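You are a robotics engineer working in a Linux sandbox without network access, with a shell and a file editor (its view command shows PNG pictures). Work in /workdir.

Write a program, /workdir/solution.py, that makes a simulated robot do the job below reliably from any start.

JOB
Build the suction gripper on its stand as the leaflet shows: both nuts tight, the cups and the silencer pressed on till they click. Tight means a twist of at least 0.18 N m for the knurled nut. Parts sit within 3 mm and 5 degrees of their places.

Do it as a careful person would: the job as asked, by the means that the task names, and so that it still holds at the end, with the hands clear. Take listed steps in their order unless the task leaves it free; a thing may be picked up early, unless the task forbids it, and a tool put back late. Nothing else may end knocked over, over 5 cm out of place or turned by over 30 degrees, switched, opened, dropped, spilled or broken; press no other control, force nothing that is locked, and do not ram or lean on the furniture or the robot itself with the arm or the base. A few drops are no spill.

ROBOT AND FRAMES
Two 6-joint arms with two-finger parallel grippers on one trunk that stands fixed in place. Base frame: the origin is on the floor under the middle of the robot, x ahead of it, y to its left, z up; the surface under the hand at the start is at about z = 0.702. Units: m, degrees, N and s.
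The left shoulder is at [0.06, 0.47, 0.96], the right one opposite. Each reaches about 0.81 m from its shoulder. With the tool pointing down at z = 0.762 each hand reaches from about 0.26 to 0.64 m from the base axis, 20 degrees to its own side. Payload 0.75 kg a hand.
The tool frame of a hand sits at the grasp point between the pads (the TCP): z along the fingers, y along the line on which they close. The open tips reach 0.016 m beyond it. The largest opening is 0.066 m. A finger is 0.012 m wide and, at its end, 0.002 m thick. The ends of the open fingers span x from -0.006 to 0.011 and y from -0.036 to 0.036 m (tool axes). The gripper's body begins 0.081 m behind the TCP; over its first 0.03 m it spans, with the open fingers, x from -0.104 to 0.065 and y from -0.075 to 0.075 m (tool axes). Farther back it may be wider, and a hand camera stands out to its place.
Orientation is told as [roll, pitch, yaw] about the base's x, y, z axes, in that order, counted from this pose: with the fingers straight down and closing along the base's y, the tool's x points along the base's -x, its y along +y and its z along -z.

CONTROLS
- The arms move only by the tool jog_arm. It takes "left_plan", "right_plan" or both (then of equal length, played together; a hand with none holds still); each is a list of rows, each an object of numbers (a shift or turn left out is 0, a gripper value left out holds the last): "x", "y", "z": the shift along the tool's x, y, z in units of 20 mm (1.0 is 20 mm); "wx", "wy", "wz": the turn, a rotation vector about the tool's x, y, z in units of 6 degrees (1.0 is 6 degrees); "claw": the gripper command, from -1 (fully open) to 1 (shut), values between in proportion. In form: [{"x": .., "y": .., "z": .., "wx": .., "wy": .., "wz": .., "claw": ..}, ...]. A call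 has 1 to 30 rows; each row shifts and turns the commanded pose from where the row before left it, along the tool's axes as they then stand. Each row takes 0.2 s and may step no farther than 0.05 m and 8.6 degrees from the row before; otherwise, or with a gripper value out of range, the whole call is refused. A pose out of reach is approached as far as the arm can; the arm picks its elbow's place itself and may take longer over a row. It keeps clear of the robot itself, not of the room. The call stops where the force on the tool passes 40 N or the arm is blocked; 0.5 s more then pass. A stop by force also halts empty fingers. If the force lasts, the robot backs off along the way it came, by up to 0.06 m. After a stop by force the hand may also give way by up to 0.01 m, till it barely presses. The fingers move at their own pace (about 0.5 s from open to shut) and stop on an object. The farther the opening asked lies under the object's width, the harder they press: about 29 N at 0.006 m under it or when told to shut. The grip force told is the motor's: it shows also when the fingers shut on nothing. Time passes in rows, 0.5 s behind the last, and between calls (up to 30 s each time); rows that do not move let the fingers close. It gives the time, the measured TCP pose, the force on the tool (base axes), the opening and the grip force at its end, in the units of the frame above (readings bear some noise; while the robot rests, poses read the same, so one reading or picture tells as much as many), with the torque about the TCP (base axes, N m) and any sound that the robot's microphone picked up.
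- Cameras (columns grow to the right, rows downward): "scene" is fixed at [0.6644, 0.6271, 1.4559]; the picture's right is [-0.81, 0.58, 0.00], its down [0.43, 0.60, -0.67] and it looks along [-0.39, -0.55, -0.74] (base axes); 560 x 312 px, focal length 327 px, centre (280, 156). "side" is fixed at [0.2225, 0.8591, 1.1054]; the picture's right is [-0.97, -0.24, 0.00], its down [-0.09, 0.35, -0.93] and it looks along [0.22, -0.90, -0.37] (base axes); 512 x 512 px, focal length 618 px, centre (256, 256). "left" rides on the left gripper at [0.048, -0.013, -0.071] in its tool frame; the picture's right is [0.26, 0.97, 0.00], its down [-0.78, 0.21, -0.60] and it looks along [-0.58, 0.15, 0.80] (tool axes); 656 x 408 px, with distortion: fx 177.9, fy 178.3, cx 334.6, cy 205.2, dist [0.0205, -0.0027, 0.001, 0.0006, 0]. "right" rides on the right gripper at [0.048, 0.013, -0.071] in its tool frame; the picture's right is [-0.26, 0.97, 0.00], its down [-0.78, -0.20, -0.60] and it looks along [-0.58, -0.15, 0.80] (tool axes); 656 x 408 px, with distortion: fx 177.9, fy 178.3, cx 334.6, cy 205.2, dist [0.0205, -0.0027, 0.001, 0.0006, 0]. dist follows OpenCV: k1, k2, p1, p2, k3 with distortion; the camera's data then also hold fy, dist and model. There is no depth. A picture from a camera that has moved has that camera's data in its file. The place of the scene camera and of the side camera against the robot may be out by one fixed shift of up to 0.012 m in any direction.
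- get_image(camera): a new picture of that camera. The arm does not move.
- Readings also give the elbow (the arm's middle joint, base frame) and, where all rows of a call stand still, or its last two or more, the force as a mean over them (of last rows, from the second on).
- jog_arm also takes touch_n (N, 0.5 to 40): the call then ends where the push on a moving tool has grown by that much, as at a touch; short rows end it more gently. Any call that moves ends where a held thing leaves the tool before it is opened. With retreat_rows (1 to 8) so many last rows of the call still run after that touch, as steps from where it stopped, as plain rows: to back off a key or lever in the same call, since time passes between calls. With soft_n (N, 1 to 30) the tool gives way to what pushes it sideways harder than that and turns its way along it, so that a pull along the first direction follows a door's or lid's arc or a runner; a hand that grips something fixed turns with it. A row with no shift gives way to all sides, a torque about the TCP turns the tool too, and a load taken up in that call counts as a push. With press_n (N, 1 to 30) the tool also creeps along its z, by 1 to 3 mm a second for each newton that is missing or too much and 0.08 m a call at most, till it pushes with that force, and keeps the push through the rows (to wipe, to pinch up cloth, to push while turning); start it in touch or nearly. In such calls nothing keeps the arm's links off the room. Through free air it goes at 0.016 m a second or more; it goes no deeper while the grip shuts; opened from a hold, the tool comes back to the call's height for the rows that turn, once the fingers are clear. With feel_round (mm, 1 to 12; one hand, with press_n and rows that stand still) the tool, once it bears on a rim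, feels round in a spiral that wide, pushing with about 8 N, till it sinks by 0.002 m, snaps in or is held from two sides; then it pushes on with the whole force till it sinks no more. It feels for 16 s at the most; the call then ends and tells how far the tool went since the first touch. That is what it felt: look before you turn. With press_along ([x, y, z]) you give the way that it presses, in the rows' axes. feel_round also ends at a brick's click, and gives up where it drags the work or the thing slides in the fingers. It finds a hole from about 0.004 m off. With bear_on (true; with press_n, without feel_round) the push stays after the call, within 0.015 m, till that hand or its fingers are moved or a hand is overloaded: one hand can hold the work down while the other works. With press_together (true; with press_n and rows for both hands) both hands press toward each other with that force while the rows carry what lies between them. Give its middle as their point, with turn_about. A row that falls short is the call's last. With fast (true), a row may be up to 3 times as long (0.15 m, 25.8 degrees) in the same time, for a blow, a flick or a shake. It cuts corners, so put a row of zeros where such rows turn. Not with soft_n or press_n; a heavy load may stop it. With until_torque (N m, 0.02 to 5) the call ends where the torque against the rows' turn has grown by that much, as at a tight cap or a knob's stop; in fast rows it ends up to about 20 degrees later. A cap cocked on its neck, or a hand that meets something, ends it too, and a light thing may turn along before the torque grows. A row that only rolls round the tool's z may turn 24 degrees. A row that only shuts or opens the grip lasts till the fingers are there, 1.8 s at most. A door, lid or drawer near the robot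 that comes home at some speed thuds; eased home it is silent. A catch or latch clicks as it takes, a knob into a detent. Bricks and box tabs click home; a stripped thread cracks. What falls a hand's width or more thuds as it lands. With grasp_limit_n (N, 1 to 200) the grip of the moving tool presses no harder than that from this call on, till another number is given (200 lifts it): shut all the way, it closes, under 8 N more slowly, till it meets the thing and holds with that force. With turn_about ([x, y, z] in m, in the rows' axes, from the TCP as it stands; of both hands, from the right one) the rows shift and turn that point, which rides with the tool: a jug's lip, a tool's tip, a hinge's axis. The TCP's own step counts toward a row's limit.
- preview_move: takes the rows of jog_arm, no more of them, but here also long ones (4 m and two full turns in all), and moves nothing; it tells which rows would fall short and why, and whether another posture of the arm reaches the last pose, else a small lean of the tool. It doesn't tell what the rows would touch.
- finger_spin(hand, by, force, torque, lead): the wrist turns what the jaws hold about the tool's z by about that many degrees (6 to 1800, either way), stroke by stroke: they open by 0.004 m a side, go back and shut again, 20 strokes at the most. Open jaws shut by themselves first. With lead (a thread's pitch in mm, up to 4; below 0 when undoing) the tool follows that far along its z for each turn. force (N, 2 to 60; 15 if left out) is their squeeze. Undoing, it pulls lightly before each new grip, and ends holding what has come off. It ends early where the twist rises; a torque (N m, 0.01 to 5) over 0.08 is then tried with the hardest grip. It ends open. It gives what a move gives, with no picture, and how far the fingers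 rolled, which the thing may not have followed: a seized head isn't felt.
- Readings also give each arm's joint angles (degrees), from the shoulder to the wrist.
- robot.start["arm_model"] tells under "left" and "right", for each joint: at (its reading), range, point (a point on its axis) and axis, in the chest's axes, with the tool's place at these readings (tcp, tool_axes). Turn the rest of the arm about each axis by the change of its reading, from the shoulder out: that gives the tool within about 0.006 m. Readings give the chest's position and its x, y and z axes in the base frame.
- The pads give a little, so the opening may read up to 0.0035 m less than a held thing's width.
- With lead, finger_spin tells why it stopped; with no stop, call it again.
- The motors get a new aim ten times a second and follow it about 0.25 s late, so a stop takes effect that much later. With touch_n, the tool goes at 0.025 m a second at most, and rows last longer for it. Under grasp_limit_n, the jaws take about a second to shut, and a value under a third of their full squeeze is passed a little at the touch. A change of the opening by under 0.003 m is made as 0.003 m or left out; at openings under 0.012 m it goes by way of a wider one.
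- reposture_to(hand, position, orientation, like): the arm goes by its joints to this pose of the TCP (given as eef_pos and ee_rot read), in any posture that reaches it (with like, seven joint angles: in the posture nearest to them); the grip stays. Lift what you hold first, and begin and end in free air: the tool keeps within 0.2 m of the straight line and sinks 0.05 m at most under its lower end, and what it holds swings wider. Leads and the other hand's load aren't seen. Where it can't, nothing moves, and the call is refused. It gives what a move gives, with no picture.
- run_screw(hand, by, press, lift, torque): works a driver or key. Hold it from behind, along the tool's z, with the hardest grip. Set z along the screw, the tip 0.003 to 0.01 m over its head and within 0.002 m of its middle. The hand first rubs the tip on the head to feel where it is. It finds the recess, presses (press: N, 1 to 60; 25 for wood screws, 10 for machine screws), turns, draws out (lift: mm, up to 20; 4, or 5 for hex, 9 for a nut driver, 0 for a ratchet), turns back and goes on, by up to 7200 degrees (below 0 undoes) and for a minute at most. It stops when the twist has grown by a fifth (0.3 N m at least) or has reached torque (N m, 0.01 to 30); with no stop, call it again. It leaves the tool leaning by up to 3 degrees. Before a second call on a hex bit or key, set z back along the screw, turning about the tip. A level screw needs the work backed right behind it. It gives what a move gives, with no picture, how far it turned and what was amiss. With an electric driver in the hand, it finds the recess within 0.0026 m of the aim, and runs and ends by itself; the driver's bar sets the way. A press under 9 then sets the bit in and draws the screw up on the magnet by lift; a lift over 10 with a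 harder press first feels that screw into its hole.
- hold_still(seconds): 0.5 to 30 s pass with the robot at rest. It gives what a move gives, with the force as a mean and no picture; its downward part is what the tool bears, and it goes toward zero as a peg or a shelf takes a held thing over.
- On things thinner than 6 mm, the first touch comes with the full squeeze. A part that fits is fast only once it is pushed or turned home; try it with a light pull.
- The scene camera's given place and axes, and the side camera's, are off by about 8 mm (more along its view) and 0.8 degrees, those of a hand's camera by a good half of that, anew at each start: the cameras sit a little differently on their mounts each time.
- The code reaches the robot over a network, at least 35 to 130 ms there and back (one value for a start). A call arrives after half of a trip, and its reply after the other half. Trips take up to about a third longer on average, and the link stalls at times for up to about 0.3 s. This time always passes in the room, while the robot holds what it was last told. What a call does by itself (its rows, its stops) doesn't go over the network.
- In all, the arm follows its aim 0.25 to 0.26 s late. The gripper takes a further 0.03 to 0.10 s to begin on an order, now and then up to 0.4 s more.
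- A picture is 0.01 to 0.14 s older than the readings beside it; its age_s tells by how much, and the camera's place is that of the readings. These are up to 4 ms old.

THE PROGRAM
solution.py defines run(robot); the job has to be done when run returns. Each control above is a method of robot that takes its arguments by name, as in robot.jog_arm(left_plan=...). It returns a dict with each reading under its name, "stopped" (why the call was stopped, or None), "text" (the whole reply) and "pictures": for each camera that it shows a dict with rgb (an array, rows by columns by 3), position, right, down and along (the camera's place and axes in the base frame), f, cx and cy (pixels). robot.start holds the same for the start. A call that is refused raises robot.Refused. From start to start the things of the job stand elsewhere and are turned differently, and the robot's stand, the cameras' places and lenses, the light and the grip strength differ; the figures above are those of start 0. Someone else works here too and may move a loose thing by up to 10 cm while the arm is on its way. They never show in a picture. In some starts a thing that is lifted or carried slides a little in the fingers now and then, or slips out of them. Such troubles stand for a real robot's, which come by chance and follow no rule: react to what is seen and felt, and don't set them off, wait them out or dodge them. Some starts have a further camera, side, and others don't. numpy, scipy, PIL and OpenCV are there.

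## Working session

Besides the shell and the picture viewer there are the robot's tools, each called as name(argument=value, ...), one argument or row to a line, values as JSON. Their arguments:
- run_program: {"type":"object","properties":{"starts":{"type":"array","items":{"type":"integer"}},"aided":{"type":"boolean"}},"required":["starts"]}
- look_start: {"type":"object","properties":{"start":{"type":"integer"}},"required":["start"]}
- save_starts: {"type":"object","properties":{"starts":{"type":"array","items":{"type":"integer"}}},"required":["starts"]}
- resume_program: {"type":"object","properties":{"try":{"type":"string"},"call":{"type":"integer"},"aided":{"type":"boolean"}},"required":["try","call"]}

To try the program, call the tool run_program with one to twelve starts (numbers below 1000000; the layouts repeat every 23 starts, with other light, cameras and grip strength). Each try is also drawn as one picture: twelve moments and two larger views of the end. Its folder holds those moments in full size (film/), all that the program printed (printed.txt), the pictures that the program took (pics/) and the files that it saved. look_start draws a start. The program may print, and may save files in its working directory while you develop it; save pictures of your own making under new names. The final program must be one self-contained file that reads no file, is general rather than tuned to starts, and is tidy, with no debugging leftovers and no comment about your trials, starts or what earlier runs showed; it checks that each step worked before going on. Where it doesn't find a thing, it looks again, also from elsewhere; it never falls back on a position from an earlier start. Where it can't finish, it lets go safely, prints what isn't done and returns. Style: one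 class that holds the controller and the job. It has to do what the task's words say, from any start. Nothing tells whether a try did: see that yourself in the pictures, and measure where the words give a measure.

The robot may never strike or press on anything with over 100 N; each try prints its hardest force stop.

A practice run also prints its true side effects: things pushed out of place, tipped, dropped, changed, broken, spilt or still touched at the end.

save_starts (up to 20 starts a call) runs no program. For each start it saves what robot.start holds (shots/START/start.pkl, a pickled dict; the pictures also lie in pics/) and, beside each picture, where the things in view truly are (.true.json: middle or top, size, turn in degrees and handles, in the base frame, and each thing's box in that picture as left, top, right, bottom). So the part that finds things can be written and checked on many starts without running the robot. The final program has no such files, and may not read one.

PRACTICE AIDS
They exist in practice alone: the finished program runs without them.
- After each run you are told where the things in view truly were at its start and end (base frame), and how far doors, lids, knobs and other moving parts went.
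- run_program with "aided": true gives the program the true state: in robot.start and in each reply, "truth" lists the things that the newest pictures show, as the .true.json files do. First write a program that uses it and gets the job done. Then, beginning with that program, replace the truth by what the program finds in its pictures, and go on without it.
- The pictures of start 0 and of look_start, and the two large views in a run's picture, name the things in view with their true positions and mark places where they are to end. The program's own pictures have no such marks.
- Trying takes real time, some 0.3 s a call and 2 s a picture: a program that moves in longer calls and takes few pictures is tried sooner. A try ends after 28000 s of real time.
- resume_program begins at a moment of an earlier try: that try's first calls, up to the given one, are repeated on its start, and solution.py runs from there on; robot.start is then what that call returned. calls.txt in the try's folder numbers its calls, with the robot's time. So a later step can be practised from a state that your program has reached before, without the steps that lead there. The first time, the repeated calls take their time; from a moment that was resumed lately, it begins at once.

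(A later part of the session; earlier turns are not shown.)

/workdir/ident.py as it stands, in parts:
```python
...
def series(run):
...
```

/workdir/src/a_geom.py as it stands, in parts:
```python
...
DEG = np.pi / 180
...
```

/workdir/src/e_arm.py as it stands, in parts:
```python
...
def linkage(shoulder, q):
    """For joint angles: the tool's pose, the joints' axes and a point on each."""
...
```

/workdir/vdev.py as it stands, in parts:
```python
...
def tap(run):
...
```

View /workdir/v/a.png

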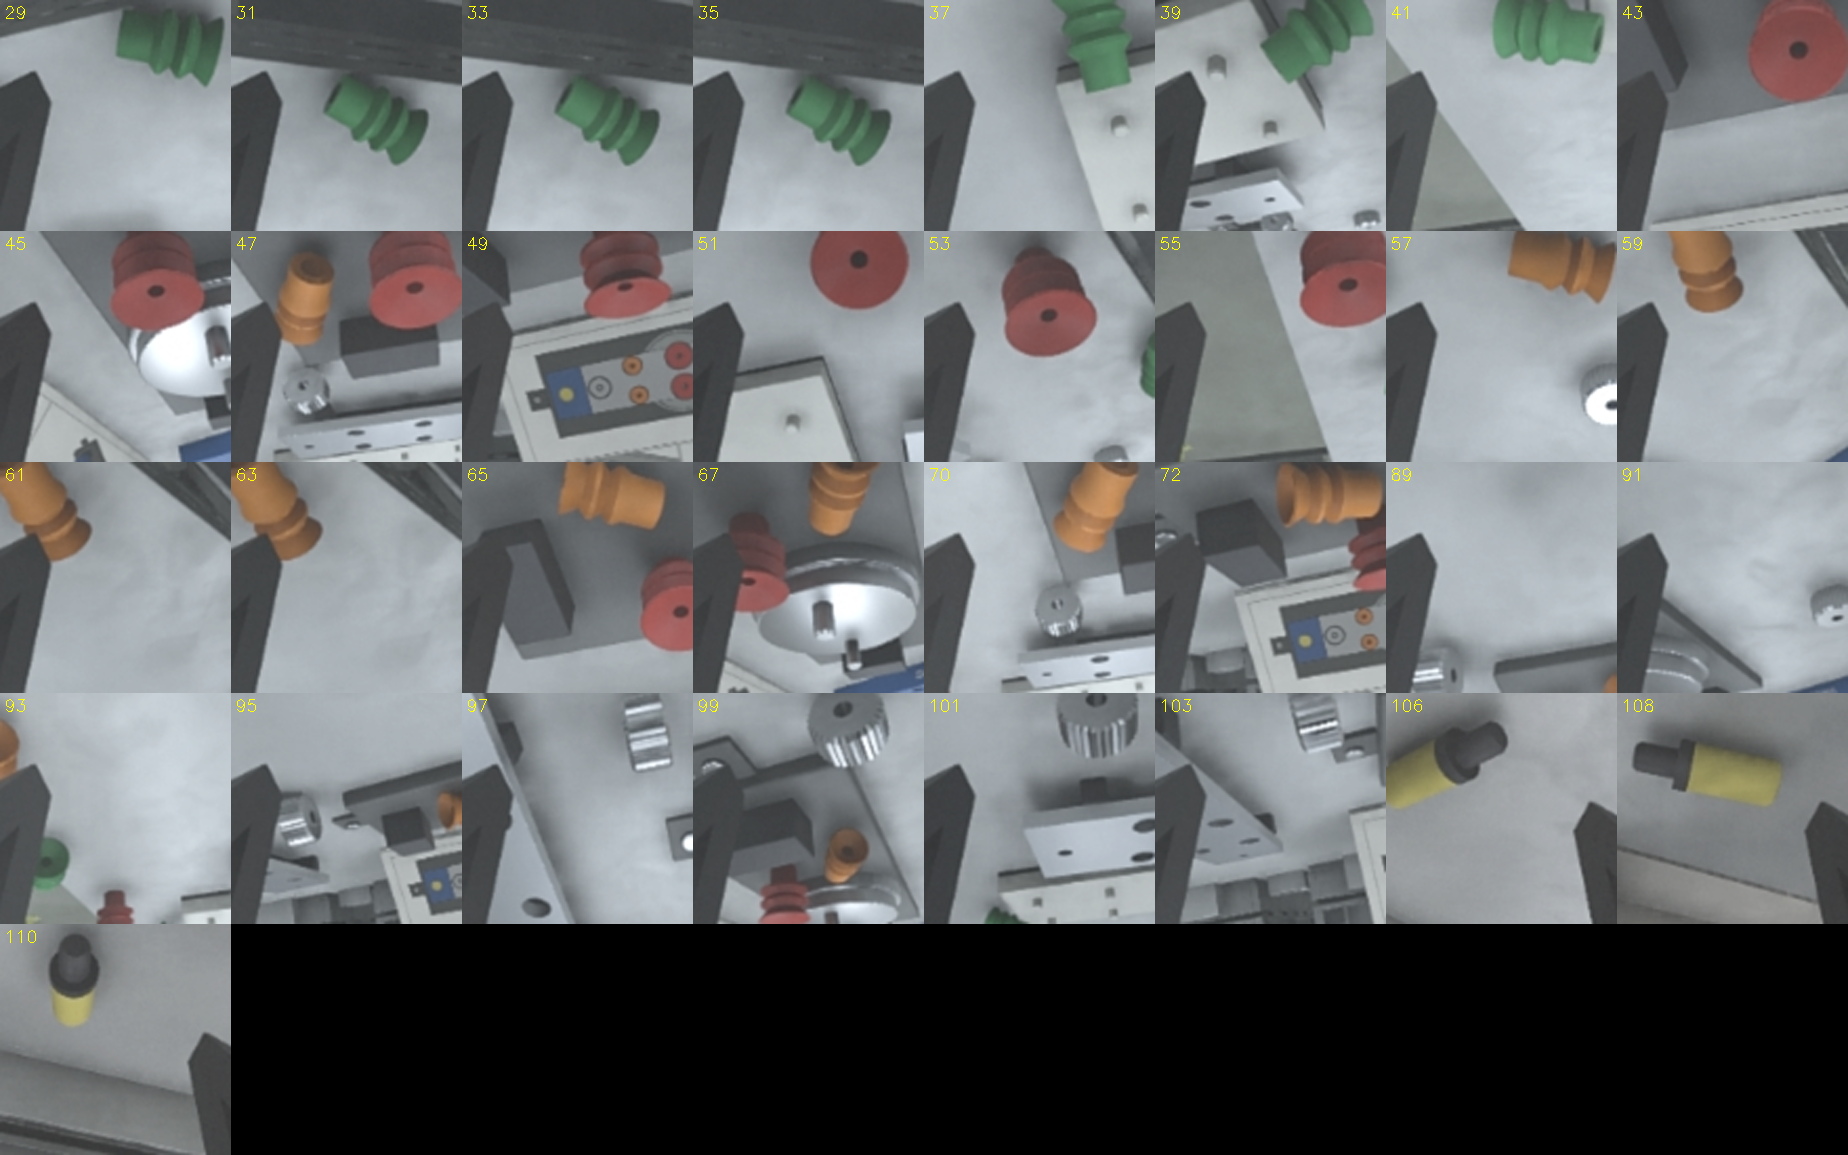

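```bash
cd /workdir && python3 - <<'E'
from ident import *
for run in('011_start10','011_start9'):
    for i,s in enumerate(series(run)):
        x=[l for l in s.text.split('\n') if not l.startswith(('left_','right_','chest','time','left joints','right joints'))]
        if x: print(run,s.t,x,'\n   q',s.q/DEG,'from',s.qs[0]/DEG,'to',s.qs[-1]/DEG,len(s.qs)-1,'tcp',linkage(np.array([.06,-.47,.96]),s.q).T[:3,3])
st=tap(run)[0]; print(st['arm_model']['right']['range'],st['arm_model']['right']['at'])
E
```

```text
011_start10 47.1 ["right hand out of reach, approached as far as the arm can: row 4 (row 4: the arm would meet the robot's body; short by 0.002 m and 4.0 degrees)"] 
   q [ 43.29  16.79 141.16  19.55  24.77  -4.27] from [ 48.57  17.67 137.67  -5.28  26.31  48.04] to [  27.76   15.53  152.06   86.03   21.34 -146.52] 13 tcp [ 0.22 -0.28  0.75]
011_start10 48.1 ["right hand out of reach, approached as far as the arm can: row 1 (row 1: the arm would meet the robot's body; short by 0.003 m and 6.0 degrees)"] 
   q [ 43.31  16.78 141.19  19.58  24.74  -4.18] from [ 43.29  16.79 141.16  19.55  24.77  -4.27] to [ 60.68  29.88 119.36 -23.33  53.56 160.12] 17 tcp [ 0.22 -0.28  0.75]
011_start10 49.1 ["right hand out of reach, approached as far as the arm can: row 1 (row 1: the arm would meet the robot's body; short by 0.009 m and 5.0 degrees)"] 
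   q [ 43.31  16.79 141.22  19.61  24.71  -4.22] from [ 43.31  16.78 141.19  19.58  24.74  -4.18] to [ 81.56  30.4  134.95 -62.69  46.57 161.96] 16 tcp [ 0.22 -0.28  0.75]
011_start10 85.0 ["right hand out of reach, approached as far as the arm can: row 11 (row 11: the arm would meet the robot's body; short by 0.003 m and 8.0 degrees)"] 
   q [   8.91   13.58  151.84   50.53   25.61 -114.02] from [ 30.26  10.16 145.68  -5.54  22.99  30.43] to [   3.59   15.5   153.01   63.37   26.04 -147.92] 12 tcp [ 0.24 -0.37  0.76]
011_start10 96.9 ["right hand out of reach, approached as far as the arm can: row 12 (row 12: the arm would meet the robot's body; short by 0.006 m and 6.0 degrees)"] 
   q [ 46.16  21.69 135.31  62.22  20.72 -87.  ] from [ 56.36  24.77 120.18  -5.29  34.22  55.81] to [  43.46   19.65  138.89   79.11   17.01 -123.73] 14 tcp [ 0.24 -0.19  0.76]
011_start10 98.2 ["right hand out of reach, approached as far as the arm can: row 3 (row 3: the arm would meet the robot's body; short by 0.004 m and 4.0 degrees)"] 
   q [ 47.56  22.09 132.79  54.8   24.07 -65.58] from [ 46.16  21.69 135.31  62.22  20.72 -87.  ] to [ 65.33  38.44  98.43 -19.07  64.47 159.06] 27 tcp [ 0.23 -0.18  0.76]
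011_start10 99.2 ["right hand out of reach, approached as far as the arm can: row 1 (row 1: the arm would meet the robot's body; short by 0.016 m and 6.0 degrees)"] 
   q [ 47.57  22.09 132.84  55.13  23.97 -65.83] from [ 47.56  22.09 132.79  54.8   24.07 -65.58] to [ 83.34  30.12 133.65 -84.54  39.88 156.34] 19 tcp [ 0.23 -0.18  0.76]
011_start10 167.3 ["right hand out of reach, approached as far as the arm can: row 12 (row 12: the arm would meet the robot's body; short by 0.007 m and 4.0 degrees)"] 
   q [ 70.21  32.71 126.8  -87.81  37.43 150.34] from [ 58.1   44.62  87.59 -21.3   68.83 152.52] to [ 71.24  30.91 129.74 -91.62  36.27 151.1 ] 12 tcp [ 0.3  -0.16  0.75]
011_start9 48.8 ["right hand out of reach, approached as far as the arm can: row 6 (row 6: the arm would meet the robot's body; short by 0.001 m and 6.0 degrees)"] 
   q [ 42.66  17.78 139.88  38.65  24.9  -30.61] from [ 49.4   18.87 134.     1.77  28.05  45.11] to [  30.3    16.02  149.44   93.8    20.26 -147.82] 13 tcp [ 0.22 -0.25  0.76]
011_start9 53.9 ["right hand out of reach, approached as far as the arm can: row 21 (row 21: the arm would meet the robot's body; short by 0.016 m and 2.0 degrees)"] 
   q [ 59.42  27.65 116.27 -15.81  55.1  154.39] from [ 42.66  17.78 139.88  38.65  24.9  -30.61] to [ 60.21  31.27 115.26 -15.44  55.77 154.77] 21 tcp [ 0.26 -0.23  0.77]
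011_start9 54.9 ["right hand out of reach, approached as far as the arm can: row 1 (row 1: the arm would meet the robot's body; short by 0.011 m and 7.0 degrees)"] 
   q [ 59.43  27.68 116.25 -15.81  55.09 154.4 ] from [ 59.42  27.65 116.27 -15.81  55.1  154.39] to [ 81.68  25.74 147.81 -90.06  39.07 167.5 ] 12 tcp [ 0.26 -0.23  0.77]
011_start9 152.6 ["right hand out of reach, approached as far as the arm can: row 30 (row 30: the arm would meet the robot's body; short by 0.014 m and 2.0 degrees)"] 
   q [ 68.34  51.26  69.47  -7.52  80.16 152.84] from [ 55.15  26.22 123.5   60.73  13.65 -89.88] to [ 68.61  52.51  69.85  -7.39  80.08 152.99] 30 tcp [ 0.25 -0.05  0.76]
011_start9 153.7 ["right hand out of reach, approached as far as the arm can: row 1 (row 1: the arm would meet the robot's body; short by 0.007 m and 6.0 degrees)"] 
   q [ 68.49  51.37  69.51  -7.69  80.15 152.95] from [ 68.34  51.26  69.47  -7.52  80.16 152.84] to [ 84.09  37.19 111.36 -58.87  45.63 129.59] 12 tcp [ 0.25 -0.05  0.76]
[[-175.0, 175.0], [-104.0, 70.0], [0.0, 0.0], [2.0, 178.0], [-175.0, 175.0], [-105.0, 126.0], [-175.0, 175.0]] [57.39, 41.7, 0.0, 47.28, 0.04, 92.37, 56.86]
```

```bash
cd /workdir; ls; wc -l src/*
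```

```text
base.py
calib.py
dev.py
devrun.py
e1.py
e2.py
e3.py
e4.py
e5.py
e6.py
e7.py
e8.py
e9.py
fake.py
fing.pkl
ident.py
loc.pkl
mk.sh
pics
rerun.py
runs
shots
show.py
solution.py
src
start0
t1.py
t10.py
t11.py
t12.py
t13.py
t14.py
t15.py
t16.py
t2.py
t3.py
t4.py
t5.py
t6.py
t7.py
t8.py
t9.py
up.py
v
vdev.py
x_common.py
   94 src/a_geom.py
  131 src/b_shapes.py
   62 src/c_models.py
  188 src/d_vision.py
   43 src/d_zfind.py
   66 src/e_arm.py
   59 src/e_zroom.py
  213 src/f_control.py
   34 src/g_move.py
  890 total
```

```bash
cd /workdir; cat src/a_geom.py src/b_shapes.py src/c_models.py
```

```text
"""Build the suction gripper on its stand, as the leaflet shows."""
from itertools import product
from types import SimpleNamespace as Record

import cv2
import numpy as np

cv2.setNumThreads(1)
MM = 0.001
DEG = np.pi / 180
TABLE = 0.702
UP = np.array([0.0, 0.0, 1.0])


# ---------------------------------------------------------------- rigid motions

def unit(v):
    return v / np.maximum(np.linalg.norm(v, axis=-1, keepdims=True), 1e-12)


def norm(v):
    return np.linalg.norm(v, axis=-1)


def wrap(angle):
    return (angle + np.pi) % (2 * np.pi) - np.pi


def spin(axis, angle):
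    """Rotation(s) about coordinate axis 0, 1 or 2."""
    angle = np.asarray(angle, float)
    i, j = (axis + 1) % 3, (axis + 2) % 3
    R = np.zeros(angle.shape + (3, 3))
    R[..., axis, axis] = 1
    R[..., i, i] = R[..., j, j] = np.cos(angle)
    R[..., j, i] = np.sin(angle)
    R[..., i, j] = -R[..., j, i]
    return R


def rotation(vector):
    return cv2.Rodrigues(np.array(vector, float))[0]


def rotvec(R):
    w = np.array([R[2, 1] - R[1, 2], R[0, 2] - R[2, 0], R[1, 0] - R[0, 1]]) / 2
    if np.trace(R) > 2.99:
        return w * (1 + w @ w / 6)
    return cv2.Rodrigues(np.array(R))[0].ravel()


def frame(R=None, p=(0, 0, 0)):
    R, p = np.eye(3) if R is None else R, np.asarray(p, float)
    T = np.zeros(np.broadcast_shapes(R.shape[:-2], p.shape[:-1]) + (4, 4))
    T[..., :3, :3], T[..., :3, 3], T[..., 3, 3] = R, p, 1
    return T


def inverse(T):
    R = np.swapaxes(T[..., :3, :3], -1, -2)
    return frame(R, -(R @ T[..., :3, 3:])[..., 0])


def apply(T, points):
    return np.asarray(points, float) @ np.swapaxes(T[..., :3, :3], -1, -2) + (
        T[..., None, :3, 3] if T.ndim > 2 else T[:3, 3])


def shifted(T, offset):
    return frame(T[..., :3, :3], T[..., :3, 3] + offset)


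def twist(step, centre):
    """The motion that shifts by step[:3] and turns by step[3:] about a point."""
    R = rotation(step[3:])
    return frame(R, centre + step[:3] - R @ centre)


def difference(A, B):
    """The shift and turn, in outer axes, that lead from pose B to pose A."""
    return np.r_[A[:3, 3] - B[:3, 3], rotvec(A[:3, :3] @ B[:3, :3].T)]


def align(a, b):
    """The least rotation that takes direction a to direction b."""
    axis = np.cross(a, b)
    if norm(axis) < 1e-9:
        axis = np.cross(a, [0.6, 0.8, 0.0]) * 1e-9
    return rotation(unit(axis) * np.arctan2(norm(np.cross(a, b)), a @ b))


def spread(shift, turn):
    """A pose covariance from deviations in mm and degrees."""
    return np.diag(np.r_[np.ones(3) * shift * MM, np.ones(3) * turn * DEG] ** 2)


# ---------------------------------------------------------------- shapes (mm)

# How an outline shows: the weights of red, green and blue, whether the inside is higher (1),
# lower (-1) or either (0), and the least step that counts, with white at 1.
PAINTS = {
    'blue': ((-1, 0, 1), 1, 0.035), 'brass': ((0.6, 0, -1), 1, 0.035), 'green': ((-1, 1, 0), 1, 0.025),
    'red': ((1, -1, 0), 1, 0.035), 'dark': ((0.3, 0.4, 0.3), -1, 0.03), 'hole': ((0.3, 0.4, 0.3), -1, 0.025),
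    'metal': ((0.3, 0.4, 0.3), 0, 0.02), 'crease': ((0.3, 0.4, 0.3), 0, 0.015), 'none': ((0, 0, 0), 0, 1.0)}
PAINT = {name: i for i, name in enumerate(PAINTS)}
CHANNEL, POLARITY, CONTRAST = (np.array(column, np.float32) for column in zip(*PAINTS.values()))


def block(corners, paint, creases=False, step=5.0):
    """A six-faced solid; corner 4i + 2j + k is the low (0) or high (1) one along x, y and z."""
    V = np.array(corners, float) * MM
    planes, rims = {}, []
    for bit in (4, 2, 1):
        for high in (0, bit):
            a, b, c, d = V[[i for i in range(8) if i & bit == high]]
            middle = (a + b + c + d) / 4
            n = unit(np.cross(d - a, c - b))
            n = n * np.sign(n @ (middle - V.mean(0)))
            planes[bit, high] = np.r_[n, n @ middle]
    for bit in (4, 2, 1):
        for i in (i for i in range(8) if not i & bit):
            edge = V[i | bit] - V[i]
            count = max(1, int(norm(edge) / (step * MM)))
            sides = [planes[other, i & other][:3] for other in (4, 2, 1) if other != bit]
            rims += [np.r_[V[i] + edge * (k + 0.5) / count, unit(edge), *sides, PAINT[paint], creases]
                     for k in range(count)]
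    return Record(planes=np.array(list(planes.values())), corners=V, rims=rims, paint=PAINT[paint])


def box(x, y, z, paint, creases=False, step=5.0):
    return block([(a, b, c) for a in x for b in y for c in z], paint, creases, step)


def lathe(profile, paint, x=0.0, y=0.0, creases=(), step=1.2):
    """A solid of revolution about z from (height, radius) pairs; creases lists rims that show."""
    P = np.array([(profile[0][0], 0), *profile, (profile[-1][0], 0)], float) * MM
    along = unit(np.diff(P, axis=0))
    centre, rims, flanks = np.array([x, y, 0.0]) * MM, [], []
    for i in range(1, len(P) - 1):
        (dz0, dr0), (dz1, dr1), (z, r) = along[i - 1], along[i], P[i]
        if dr0 * dz1 - dz0 * dr1 > 0.1:
            count = int(np.clip(2 * np.pi * r / (step * MM), 12, 48))
            for angle in np.arange(count) * 2 * np.pi / count:
                out = np.array([np.cos(angle), np.sin(angle), 0])
                rims.append(np.r_[centre + out * r + UP * z, np.cross(UP, out), out * dz0 - UP * dr0,
                                  out * dz1 - UP * dr1, PAINT[paint], i - 1 in creases])
        if dz1 > 0.1:
            count = int(round(norm(P[i + 1] - P[i]) / (step * MM)))
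            flanks += [np.r_[P[i] + (P[i + 1] - P[i]) * (k + 0.5) / count, dz1, dr1, centre[:2], PAINT[paint]]
                       for k in range(count)]
    cones = [np.r_[a[0], b[0], a[1], b[1], centre[:2], PAINT[paint]]
             for a, b in zip(P, P[1:]) if b[0] > a[0]]
    return Record(cones=cones, rims=rims, flanks=flanks)


def hole(x, y, z, diameter, facing=1):
    """A dark opening in a face that looks up (1) or down (-1)."""
    count = int(np.clip(diameter * 1.6, 10, 20))
    turn = np.arange(count) * 2 * np.pi / count
    outs = np.stack([np.cos(turn), np.sin(turn), 0 * turn], 1)
    return Record(holes=[np.r_[(np.array([x, y, z]) + out * diameter / 2) * MM, np.cross(UP, out), out, UP * facing]
                         for out in outs])


def shape(*pieces):
    """Joins pieces into the arrays that outlines, sight lines and clearances are worked out from."""
    def gather(name, width):
        return np.array([row for piece in pieces for row in getattr(piece, name, [])]).reshape(-1, width)
    blocks = [piece for piece in pieces if hasattr(piece, 'planes')]
    s = Record(rims=gather('rims', 14), flanks=gather('flanks', 7), holes=gather('holes', 12),
               cones=gather('cones', 7), blocks=blocks)
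    s.centre = (s.rims[:, :3].min(0) + s.rims[:, :3].max(0)) / 2
    s.radius = norm(s.rims[:, :3] - s.centre).max() + 2 * MM
    return s


def outline(s, eye):
    """The edge samples of a shape that face an eye: places, tangents, outward ways and paints."""
    r = s.rims
    sight = unit(eye - r[:, :3])
    first, second = (sight * r[:, 6:9]).sum(1), (sight * r[:, 9:12]).sum(1)
    most, least, creased = np.maximum(first, second), np.minimum(first, second), r[:, 13] > 0
    top = np.where(first > second, r[:, 8], r[:, 11]) > 0.9
    edge = (least < -0.02) & (most > np.where(creased & ~top, 0.3, 0))
    crease = creased & (least > 0.02)
    back = np.where((first < second)[:, None], r[:, 6:9], r[:, 9:12])
    out = np.cross(r[:, 3:6], sight)
    out *= np.sign((out * (back + r[:, 6:9] + r[:, 9:12])).sum(1))[:, None]
    parts = [np.c_[r[:, :6], out, np.where(crease, PAINT['crease'], r[:, 12])][edge | crease]]
    h = s.holes
    parts.append(np.c_[h[:, :9], np.full(len(h), PAINT['hole'])][(unit(eye - h[:, :3]) * h[:, 9:]).sum(1) > 0.25])
    if len(s.flanks):
        z, radius, dz, dr, x, y, paint = s.flanks.T
        cosine = (dz * radius + dr * (eye[2] - z)) / (dz * np.maximum(np.hypot(eye[0] - x, eye[1] - y), 1e-6))
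        for side in (1, -1):
            angle = np.arctan2(eye[1] - y, eye[0] - x) + side * np.arccos(np.clip(cosine, -1, 1))
            c, n = np.cos(angle), np.sin(angle)
            parts.append(np.c_[x + radius * c, y + radius * n, z, dr * c, dr * n, dz,
                               dz * c, dz * n, -dr, paint][np.abs(cosine) < 0.97])
    return np.vstack(parts)


def crossings(s, eye, ways, reach):
    """For each solid of a shape: its paint, and whether each sight line meets it within its reach."""
    paints, hits = [], []
    for b in s.blocks:
        slope = ways @ b.planes[:, :3].T
        t = (b.planes[:, 3] - b.planes[:, :3] @ eye) / np.where(np.abs(slope) < 1e-9, 1e-9, slope)
        enter = np.where(slope < 0, t, 0).max(1)
        paints.append([b.paint])
        hits.append((enter < np.minimum(np.where(slope < 0, 9.0, t).min(1), reach))[:, None])
    if len(s.cones):
        z0, z1, r0, r1, x, y, paint = s.cones.T
        dx, dy, dz = ways.T[:, :, None]
        dz = np.where(np.abs(dz) < 1e-9, 1e-9, dz)
        ta, tb = (z0 - eye[2]) / dz, (z1 - eye[2]) / dz
        near, far = np.maximum(np.minimum(ta, tb), 0), np.minimum(np.maximum(ta, tb), reach[:, None])
        k = (r1 - r0) / (z1 - z0)
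        ex, ey, er = eye[0] - x, eye[1] - y, r0 + k * (eye[2] - z0)
        a, b, c = dx * dx + dy * dy - (k * dz) ** 2, ex * dx + ey * dy - er * k * dz, ex * ex + ey * ey - er * er
        middle = np.clip(-b / np.where(np.abs(a) < 1e-12, 1e-12, a), near, far)
        least = np.minimum.reduce([(a * t + 2 * b) * t + c for t in (near, far, middle)])
        paints.append(paint)
        hits.append((near < far) & (least < 0))
    return np.concatenate(paints), np.hstack(hits)


STEM_SEATS = [(x, y) for x in (-50, 0, 50) for y in (17, -17)]
STUDS = (-90, 90)
PORT = 128

PROFILES = {
    'stem': [(0, 4.9), (1.5, 6), (18, 6), (18, 9), (32, 9), (32, 6), (63.3, 6), (63.3, 4), (72, 4), (74, 2.7)],
    'spacer': [(0, 9), (14, 9)],
    'nut': [(0, 13), (14, 13)],
    'orange': [(0, 7.5), (14, 7.5), (15, 9), (18, 7), (21, 9), (25, 7), (32, 10.5)],
    'green': [(0, 7.5), (13, 7.5), (15, 11), (18, 8), (21, 11), (25, 8), (32, 12)],
    'red': [(0, 7.5), (13, 7.5), (15, 13), (18, 9), (21, 13), (25, 9), (32, 15)],
    'silencer': [(0, 5), (14, 5), (14, 9), (20, 9), (46, 9)],
}


def make_shapes():
    P = PROFILES
    return {
        'stem': shape(lathe(P['stem'], 'brass', creases=(4,), step=1.5), hole(0, 0, 74, 3.5)),
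        'spacer': shape(lathe(P['spacer'], 'dark'), hole(0, 0, 14, 6.6), hole(0, 0, 0, 6.6, -1)),
        'nut': shape(lathe(P['nut'], 'metal', creases=(0, 1)), hole(0, 0, 14, 6), hole(0, 0, 0, 6, -1)),
        'orange': shape(lathe(P['orange'], 'brass'), hole(0, 0, 0, 8, -1)),
        'green': shape(lathe(P['green'], 'green'), hole(0, 0, 0, 8, -1)),
        'red': shape(lathe(P['red'], 'red'), hole(0, 0, 0, 8, -1)),
        'silencer': shape(lathe(P['silencer'][:4], 'dark'), lathe(P['silencer'][3:], 'brass')),
        'manifold': shape(box((-104.8, 144.8), (-27.8, 27.8), (0.5, 22), 'blue', True),
                          *[lathe([(22, 3), (53.5, 3)], 'none', x) for x in STUDS],
                          *[hole(x, y, 22, 12.15) for x, y in STEM_SEATS],
                          hole(25, 0, 22, 10), hole(-25, 0, 22, 8.15), hole(PORT, 0, 22, 9.8)),
        'keeper': shape(box((-105, 105), (-28, 28), (0, 8), 'metal', True),
                        *[hole(x, y, 8, 13) for x, y in STEM_SEATS], *[hole(x, 0, 8, 7) for x in STUDS]),
        'stand': shape(box((-110, 150), (-50, 50), (0, 10), 'dark', True),
                       *[box((x - 12, x + 12), (-22, 22), (10, 30), 'metal', True, 4) for x in (-90, 125)],
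                       *[box((x - 10, x + 10), (-12, 12), (0, 4), 'dark', step=4) for x in (-120, 160)],
                       lathe([(10, 45), (20, 45), (20, 41.5), (30, 41.5)], 'metal', creases=(1, 3), step=4),
                       lathe([(30, 5), (46, 5)], 'metal', 25, creases=(1,)),
                       lathe([(30, 4), (46, 4)], 'metal', -25, creases=(1,))),
        'leaflet': shape(block([(x, y + 0.47 * up, 0.88 * up) for x in (-210, 210) for y in (0, 3) for up in (2, 297)],
                               'metal', step=8)),
        'rack': shape(box((-122, 122), (-44, 44), (0, 24), 'metal', True)),
        'board': shape(box((-122, 122), (-44, 44), (0, 16), 'metal', True)),
    }


SHAPES = make_shapes()


def finger(side):
    """One finger with its knuckle, in tool axes, with the edge of its tip on the plane y = 0."""
    corners = [(-25.3, 6.7, -50), (-1.2, 0, 16), (-23.3, 30.9, -50), (-1.2, 1.9, 16),
               (21.7, 6.7, -50), (8.6, 0, 16), (21.7, 30.9, -50), (8.6, 1.9, 16)]
    return shape(block(np.array(corners) * [1, side, 1], 'dark', step=1.5),
                 box((-27, 33), (3 * side, 34 * side), (-85, -48), 'none'))


FINGERS = {side: finger(side) for side in (1, -1)}


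def fingers(opening):
    return [(FINGERS[side], frame(None, (0, side * opening / 2, 0))) for side in (1, -1)]
```

```bash
cd /workdir; cat src/d_vision.py src/d_zfind.py
```

```text
# ---------------------------------------------------------------- pictures

def make_view(picture, pose):
    """A white-balanced picture with its lens and its camera's pose."""
    rgb = picture['rgb'].astype(np.float32)
    sample = rgb[::4, ::4].reshape(-1, 3)
    grey = sample[np.ptp(sample, axis=1) < 0.25 * sample.max(1)]
    level = grey.sum(1)
    white = np.median(grey[level >= np.percentile(level, 75)], axis=0)
    lens = np.array([[picture['f'], 0, picture['cx']], [0, picture.get('fy', picture['f']), picture['cy']], [0, 0, 1]])
    return Record(rgb=rgb / (white / white.mean() * max(white.mean(), 110)), lens=lens, T=pose,
                  bend=np.array(picture.get('dist', np.zeros(5)), float), blinds=[])


def camera_pose(picture):
    U, _, V = np.linalg.svd(np.array([picture['right'], picture['down'], picture['along']]).T)
    return frame(U @ V, picture['position'])


def project(view, points):
    """Pixels of points; those behind or far beside the camera land outside the picture."""
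    c = (points - view.T[:3, 3]) @ view.T[:3, :3]
    xy = c[..., :2] / np.maximum(c[..., 2:], 1e-4)
    x, y = np.moveaxis(xy * np.minimum(1, 2.6 / np.maximum(norm(xy), 1e-9))[..., None], -1, 0)
    k1, k2, p1, p2 = view.bend[:4]
    r = x * x + y * y
    gain = 1 + r * (k1 + r * k2)
    u = x * gain + 2 * p1 * x * y + p2 * (r + 2 * x * x)
    v = y * gain + 2 * p2 * x * y + p1 * (r + 2 * y * y)
    return np.stack([view.lens[0, 0] * u + view.lens[0, 2], view.lens[1, 1] * v + view.lens[1, 2]], -1)


def sight_lines(view, pixels):
    flat = cv2.undistortPoints(np.array(pixels, float).reshape(-1, 1, 2), view.lens, view.bend).reshape(-1, 2)
    return unit(np.c_[flat, np.ones(len(flat))] @ view.T[:3, :3].T)


def on_level(view, pixels, height):
    """Where the sight lines of pixels meet a level plane."""
    ways = sight_lines(view, pixels)
    return view.T[:3, 3] + ways * ((height - view.T[2, 3]) / np.minimum(ways[:, 2:], -1e-3))


def in_picture(view, pixels, margin=3):
    height, width = view.rgb.shape[:2]
    return ((pixels > margin) & (pixels < (width - 1 - margin, height - 1 - margin))).all(-1)


def sample(image, pixels):
    pixels = pixels.astype(np.float32)
    return cv2.remap(image, pixels[..., 0], pixels[..., 1], cv2.INTER_CUBIC, borderMode=cv2.BORDER_REPLICATE)


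def hidden(view, points, bodies, paints=None):
    """Which points lie behind a body, or in line with a solid of their own paint."""
    eye = view.T[:3, 3]
    ways, reach = unit(points - eye), norm(points - eye)
    result = np.zeros(len(points), bool)
    for s, T in bodies:
        centre = apply(T, s.centre) - eye
        near = np.flatnonzero(~result & (centre @ centre - (ways @ centre) ** 2 < s.radius ** 2))
        if len(near):
            local = (eye - T[:3, 3]) @ T[:3, :3], ways[near] @ T[:3, :3]
            result[near] = crossings(s, *local, reach[near] - 1.5 * MM)[1].any(1)
            if paints is not None:
                solid, hits = crossings(s, *local, reach[near] + 1)
                result[near] |= (hits & (solid == paints[near, None])).any(1)
    return result


def visible_edges(view, bodies, others):
    """The edge samples of (shape, pose) bodies that a picture should show."""
    eye = view.T[:3, 3]
    rows = []
    for owner, (s, T) in enumerate(bodies):
        e = outline(s, (eye - T[:3, 3]) @ T[:3, :3])
        R = T[:3, :3].T
        rows.append(np.c_[apply(T, e[:, :3]), e[:, 3:6] @ R, e[:, 6:9] @ R, e[:, 9], np.full(len(e), owner)])
    e = np.vstack(rows)
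    e = e[in_picture(view, project(view, e[:, :3])) & (e[:, 9] != PAINT['none'])]
    points, pixels, paints = e[:, :3], project(view, e[:, :3]), e[:, 9].astype(int)
    along = unit(project(view, points + 1e-4 * e[:, 3:6]) - pixels)
    normals = along[:, ::-1] * [1, -1]
    slopes = np.stack([((project(view, points + 1e-5 * axis) - pixels) * normals).sum(1) / 1e-5
                       for axis in np.eye(3)], 1)
    sign = np.sign((slopes * e[:, 6:9]).sum(1))[:, None]
    normals, slopes = normals * sign, slopes * sign
    aside = slopes / np.maximum((slopes ** 2).sum(1), 1.0)[:, None]
    inner = np.isin(paints, (PAINT['hole'], PAINT['crease']))
    blinds = [(s, view.T @ T) for s, T in view.blinds]
    foreign = others + blinds
    drop = (hidden(view, points + np.where(inner, 0, 1.0)[:, None] * aside, bodies, np.where(inner, -1, paints))
            | hidden(view, points + 2.5 * aside, foreign, np.where(paints <= PAINT['red'], paints, -1))
            | hidden(view, points - 2.5 * aside, foreign))
    dull = np.flatnonzero(~drop & np.isin(paints, (PAINT['brass'], PAINT['dark'])))
    drop[dull] = hidden(view, 2 * (points + 1.5 * aside)[dull] - eye, blinds)
    keep = ~drop & (norm(slopes) > 1)
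    return Record(points=points[keep], pixels=pixels[keep], normals=normals[keep], slopes=slopes[keep],
                  paints=paints[keep], owners=e[keep, 10].astype(int))


def edge_steps(view, edges, span):
    """How sharply the picture steps, as each edge should, at half pixels across it."""
    offsets = np.arange(-2 * span - 2, 2 * span + 3) / 2
    across = edges.pixels[:, None] + offsets[:, None] * edges.normals[:, None]
    along = edges.normals[:, None, ::-1] * [0.8, -0.8]
    colours = sum(sample(view.rgb, across + k * along) for k in (-1, 0, 1)) / 3
    values = np.einsum('nkc,nc->nk', colours, CHANNEL[edges.paints])
    steps = (values[:, :-4] + values[:, 1:-3] - values[:, 3:-1] - values[:, 4:]) / 2
    polarity = POLARITY[edges.paints][:, None]
    return np.where(polarity == 0, np.abs(steps), steps * polarity) / CONTRAST[edges.paints][:, None]


def edge_peaks(steps):
    """The offset of every step's peak, and its strength (zero where there is none)."""
    left, middle, right = steps[:, :-2], steps[:, 1:-1], steps[:, 2:]
    peak = (middle >= left) & (middle > right) & (middle > 1)
    fine = 0.5 * (left - right) / np.minimum(left - 2 * middle + right, -1e-6)
    places = (np.arange(middle.shape[1]) - (middle.shape[1] - 1) / 2 + np.where(peak, fine, 0)) / 2
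    return places, np.where(peak, middle, 0)


def coarse_step(view, edges, slopes, cov, rng):
    """Searches the whole prior for the motion that lays most edge samples on steps."""
    every = max(1, len(slopes) // 200)
    edges = Record(**{name: value[::every] for name, value in vars(edges).items()})
    slopes = slopes[::every]
    root = np.linalg.cholesky(cov)
    gain = slopes @ root
    sigma = np.percentile(norm(gain), 80)
    span = int(np.clip(3 * sigma + 2, 4, 45))
    strength = edge_peaks(edge_steps(view, edges, span))[1]
    marks = (np.minimum(strength, 3) / 3).astype(np.float32)
    rows, middle = np.arange(len(marks))[:, None] * marks.shape[1], (marks.shape[1] - 1) / 2
    trials, width = rng.normal(size=(6, 900)) * 1.2, max(sigma / 3, 0.8)
    trials[:, 0] = 0
    while True:
        bell = np.exp(-0.5 * (np.arange(-int(5 * width), int(5 * width) + 1) / (2 * width)) ** 2)
        near = np.minimum(cv2.filter2D(marks, -1, bell[None], borderType=cv2.BORDER_CONSTANT), 1).ravel()
        at = np.clip(np.rint(2 * gain @ trials + middle), 0, 2 * middle).astype(int)
        score = near[rows + at].mean(0) - 0.002 * (trials ** 2).sum(0)
        best = trials[:, np.argsort(-score)[:25]]
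        if width < 0.55:
            return root @ best[:, 0]
        scatter = np.linalg.cholesky(np.linalg.inv(np.eye(6) + gain.T @ gain / (len(gain) * 0.25 * width ** 2)))
        trials = np.c_[best, np.repeat(best, 16, axis=1) + scatter @ rng.normal(size=(6, 400))]
        width *= 0.7


def swelling(edges):
    """Blur and sheen widen or narrow outlines and holes a little; this much, in pixels, is left open."""
    holes = edges.paints == PAINT['hole']
    return 0.6 * np.c_[~holes & (edges.paints != PAINT['crease']), holes]


def fit(view, bodies, others, centre, cov, coarse=True):
    """Moves bodies together, within a prior about a centre, until their edges lie on the picture's.

    Gives the motion, its covariance, the share of edge samples matched, and their number."""
    total, prior, rng = np.zeros(6), np.eye(8), np.random.default_rng(0)
    prior[:6, :6] = np.linalg.inv(cov)
    result = Record(motion=np.eye(4), step=total, cov=cov, share=0.0, count=0, edges=None)
    for stage in range(4):
        motion = twist(total, centre)
        edges = visible_edges(view, [(s, motion @ T) for s, T in bodies], others)
        if len(edges.points) < 8:
            return result
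        slopes = np.c_[edges.slopes, np.cross(edges.points - centre - total[:3], edges.slopes)]
        if stage == 0 and coarse:
            total = coarse_step(view, edges, slopes, cov, rng)
            continue
        places, strength = edge_peaks(edge_steps(view, edges, 5))
        slopes, step, rows = np.c_[slopes, swelling(edges)], np.zeros(8), np.arange(len(slopes))
        for width in (2.5, 1.7, 1.2, 0.9, 0.8) if stage < 2 else (1.2, 0.9, 0.8):
            misses = places - (slopes @ step)[:, None]
            pick = np.argmax(np.sqrt(strength) * np.exp(-0.5 * (misses / (1.5 * width)) ** 2), axis=1)
            miss, sure = misses[rows, pick], np.minimum(strength[rows, pick], 3) / 3
            weights = sure * np.maximum(1 - (miss / (2 * width)) ** 2, 0) ** 2 / 0.5 ** 2
            info = slopes.T @ (slopes * weights[:, None]) + prior
            step = step + np.linalg.solve(info, slopes.T @ (weights * miss) - prior @ (np.r_[total, 0, 0] + step))
        total = np.r_[total[:3] + step[:3], rotvec(rotation(step[3:6]) @ rotation(total[3:]))]
        if np.abs(slopes[:, :6] @ step[:6]).max() < 0.6:
            break
    edges.found, edges.miss = (sure > 0) & (np.abs(miss) < 1), miss
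    return Record(motion=twist(total, centre), step=total, cov=np.linalg.inv(info)[:6, :6], swell=step[6:],
                  share=edges.found.mean(), count=int(edges.found.sum()), edges=edges)


def top_view(view, height, cell):
    """A picture laid out on a level plane around its camera: colours, places, and where it shows that plane."""
    steps = np.arange(-0.33, 0.33, cell)
    places = np.stack(np.broadcast_arrays(view.T[0, 3] + 0.08 + steps[:, None], view.T[1, 3] + steps, height), -1)
    pixels, few = project(view, places), places[::3, ::3]
    blind = hidden(view, few.reshape(-1, 3), [(s, view.T @ T) for s, T in view.blinds]).reshape(few.shape[:2])
    blind = cv2.resize(cv2.dilate(blind.astype(np.uint8), np.ones((3, 3))), pixels.shape[:2]) > 0
    return Record(rgb=sample(cv2.GaussianBlur(view.rgb, (0, 0), 0.8), pixels), places=places,
                  shown=in_picture(view, pixels) & ~blind)


def plate_guesses(view, s, foot, count=6):
    """The level poses at which the rims of a plate's top face lie on most edges of a picture."""
    cell, level = 0.003, s.blocks[0].corners[:, 2].max()
    rims = outline(s, s.centre + 0.5 * UP)
    rims = rims[(np.abs(rims[:, 2] - level) < 1e-4) & (rims[:, 9] != PAINT['none'])]
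    rims = rims[::max(1, len(rims) // 70)]
    top = top_view(view, foot + level, cell)
    grey = np.log(np.maximum(top.rgb[..., 1], 0.05))
    gx, gy = cv2.Sobel(grey, -1, 0, 1), cv2.Sobel(grey, -1, 1, 0)
    strength = np.minimum(np.hypot(gx, gy) / 0.3, 1) * top.shown
    pad = int(s.radius / cell) + 12
    maps = []
    for way in np.arange(12) * np.pi / 12:
        along = cv2.dilate((strength * np.cos(np.arctan2(gy, gx) - way) ** 8).astype(np.float32), np.ones((3, 3)))
        along = np.where(top.shown, along - 0.7 * cv2.blur(along, (11, 11)), 0.12)
        maps.append(np.pad(along.astype(np.float32), pad))
    guesses, size = [], len(grey)
    for yaw in np.arange(0, 2 * np.pi, 3 * DEG):
        cells = np.rint(rims[:, :3] @ spin(2, yaw).T / cell).astype(int) + pad
        ways = np.rint((np.arctan2(rims[:, 7], rims[:, 6]) + yaw) * 12 / np.pi).astype(int) % 12
        score = sum(maps[way][i:i + size, j:j + size] for (i, j, _), way in zip(cells, ways))
        for _ in range(2):
            i, j = np.unravel_index(score.argmax(), score.shape)
            guesses.append((score[i, j], yaw, top.places[i, j] - UP * level))
            score[max(i - 8, 0):i + 8, max(j - 8, 0):j + 8] = 0
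    best = []
    for _, yaw, p in sorted(guesses, key=lambda guess: -guess[0]):
        if all(norm(p - other) > 0.02 or abs(wrap(yaw - turn)) > 10 * DEG for turn, other in best):
            best.append((yaw, p))
    return [frame(spin(2, yaw), p) for yaw, p in best[:count]]
```

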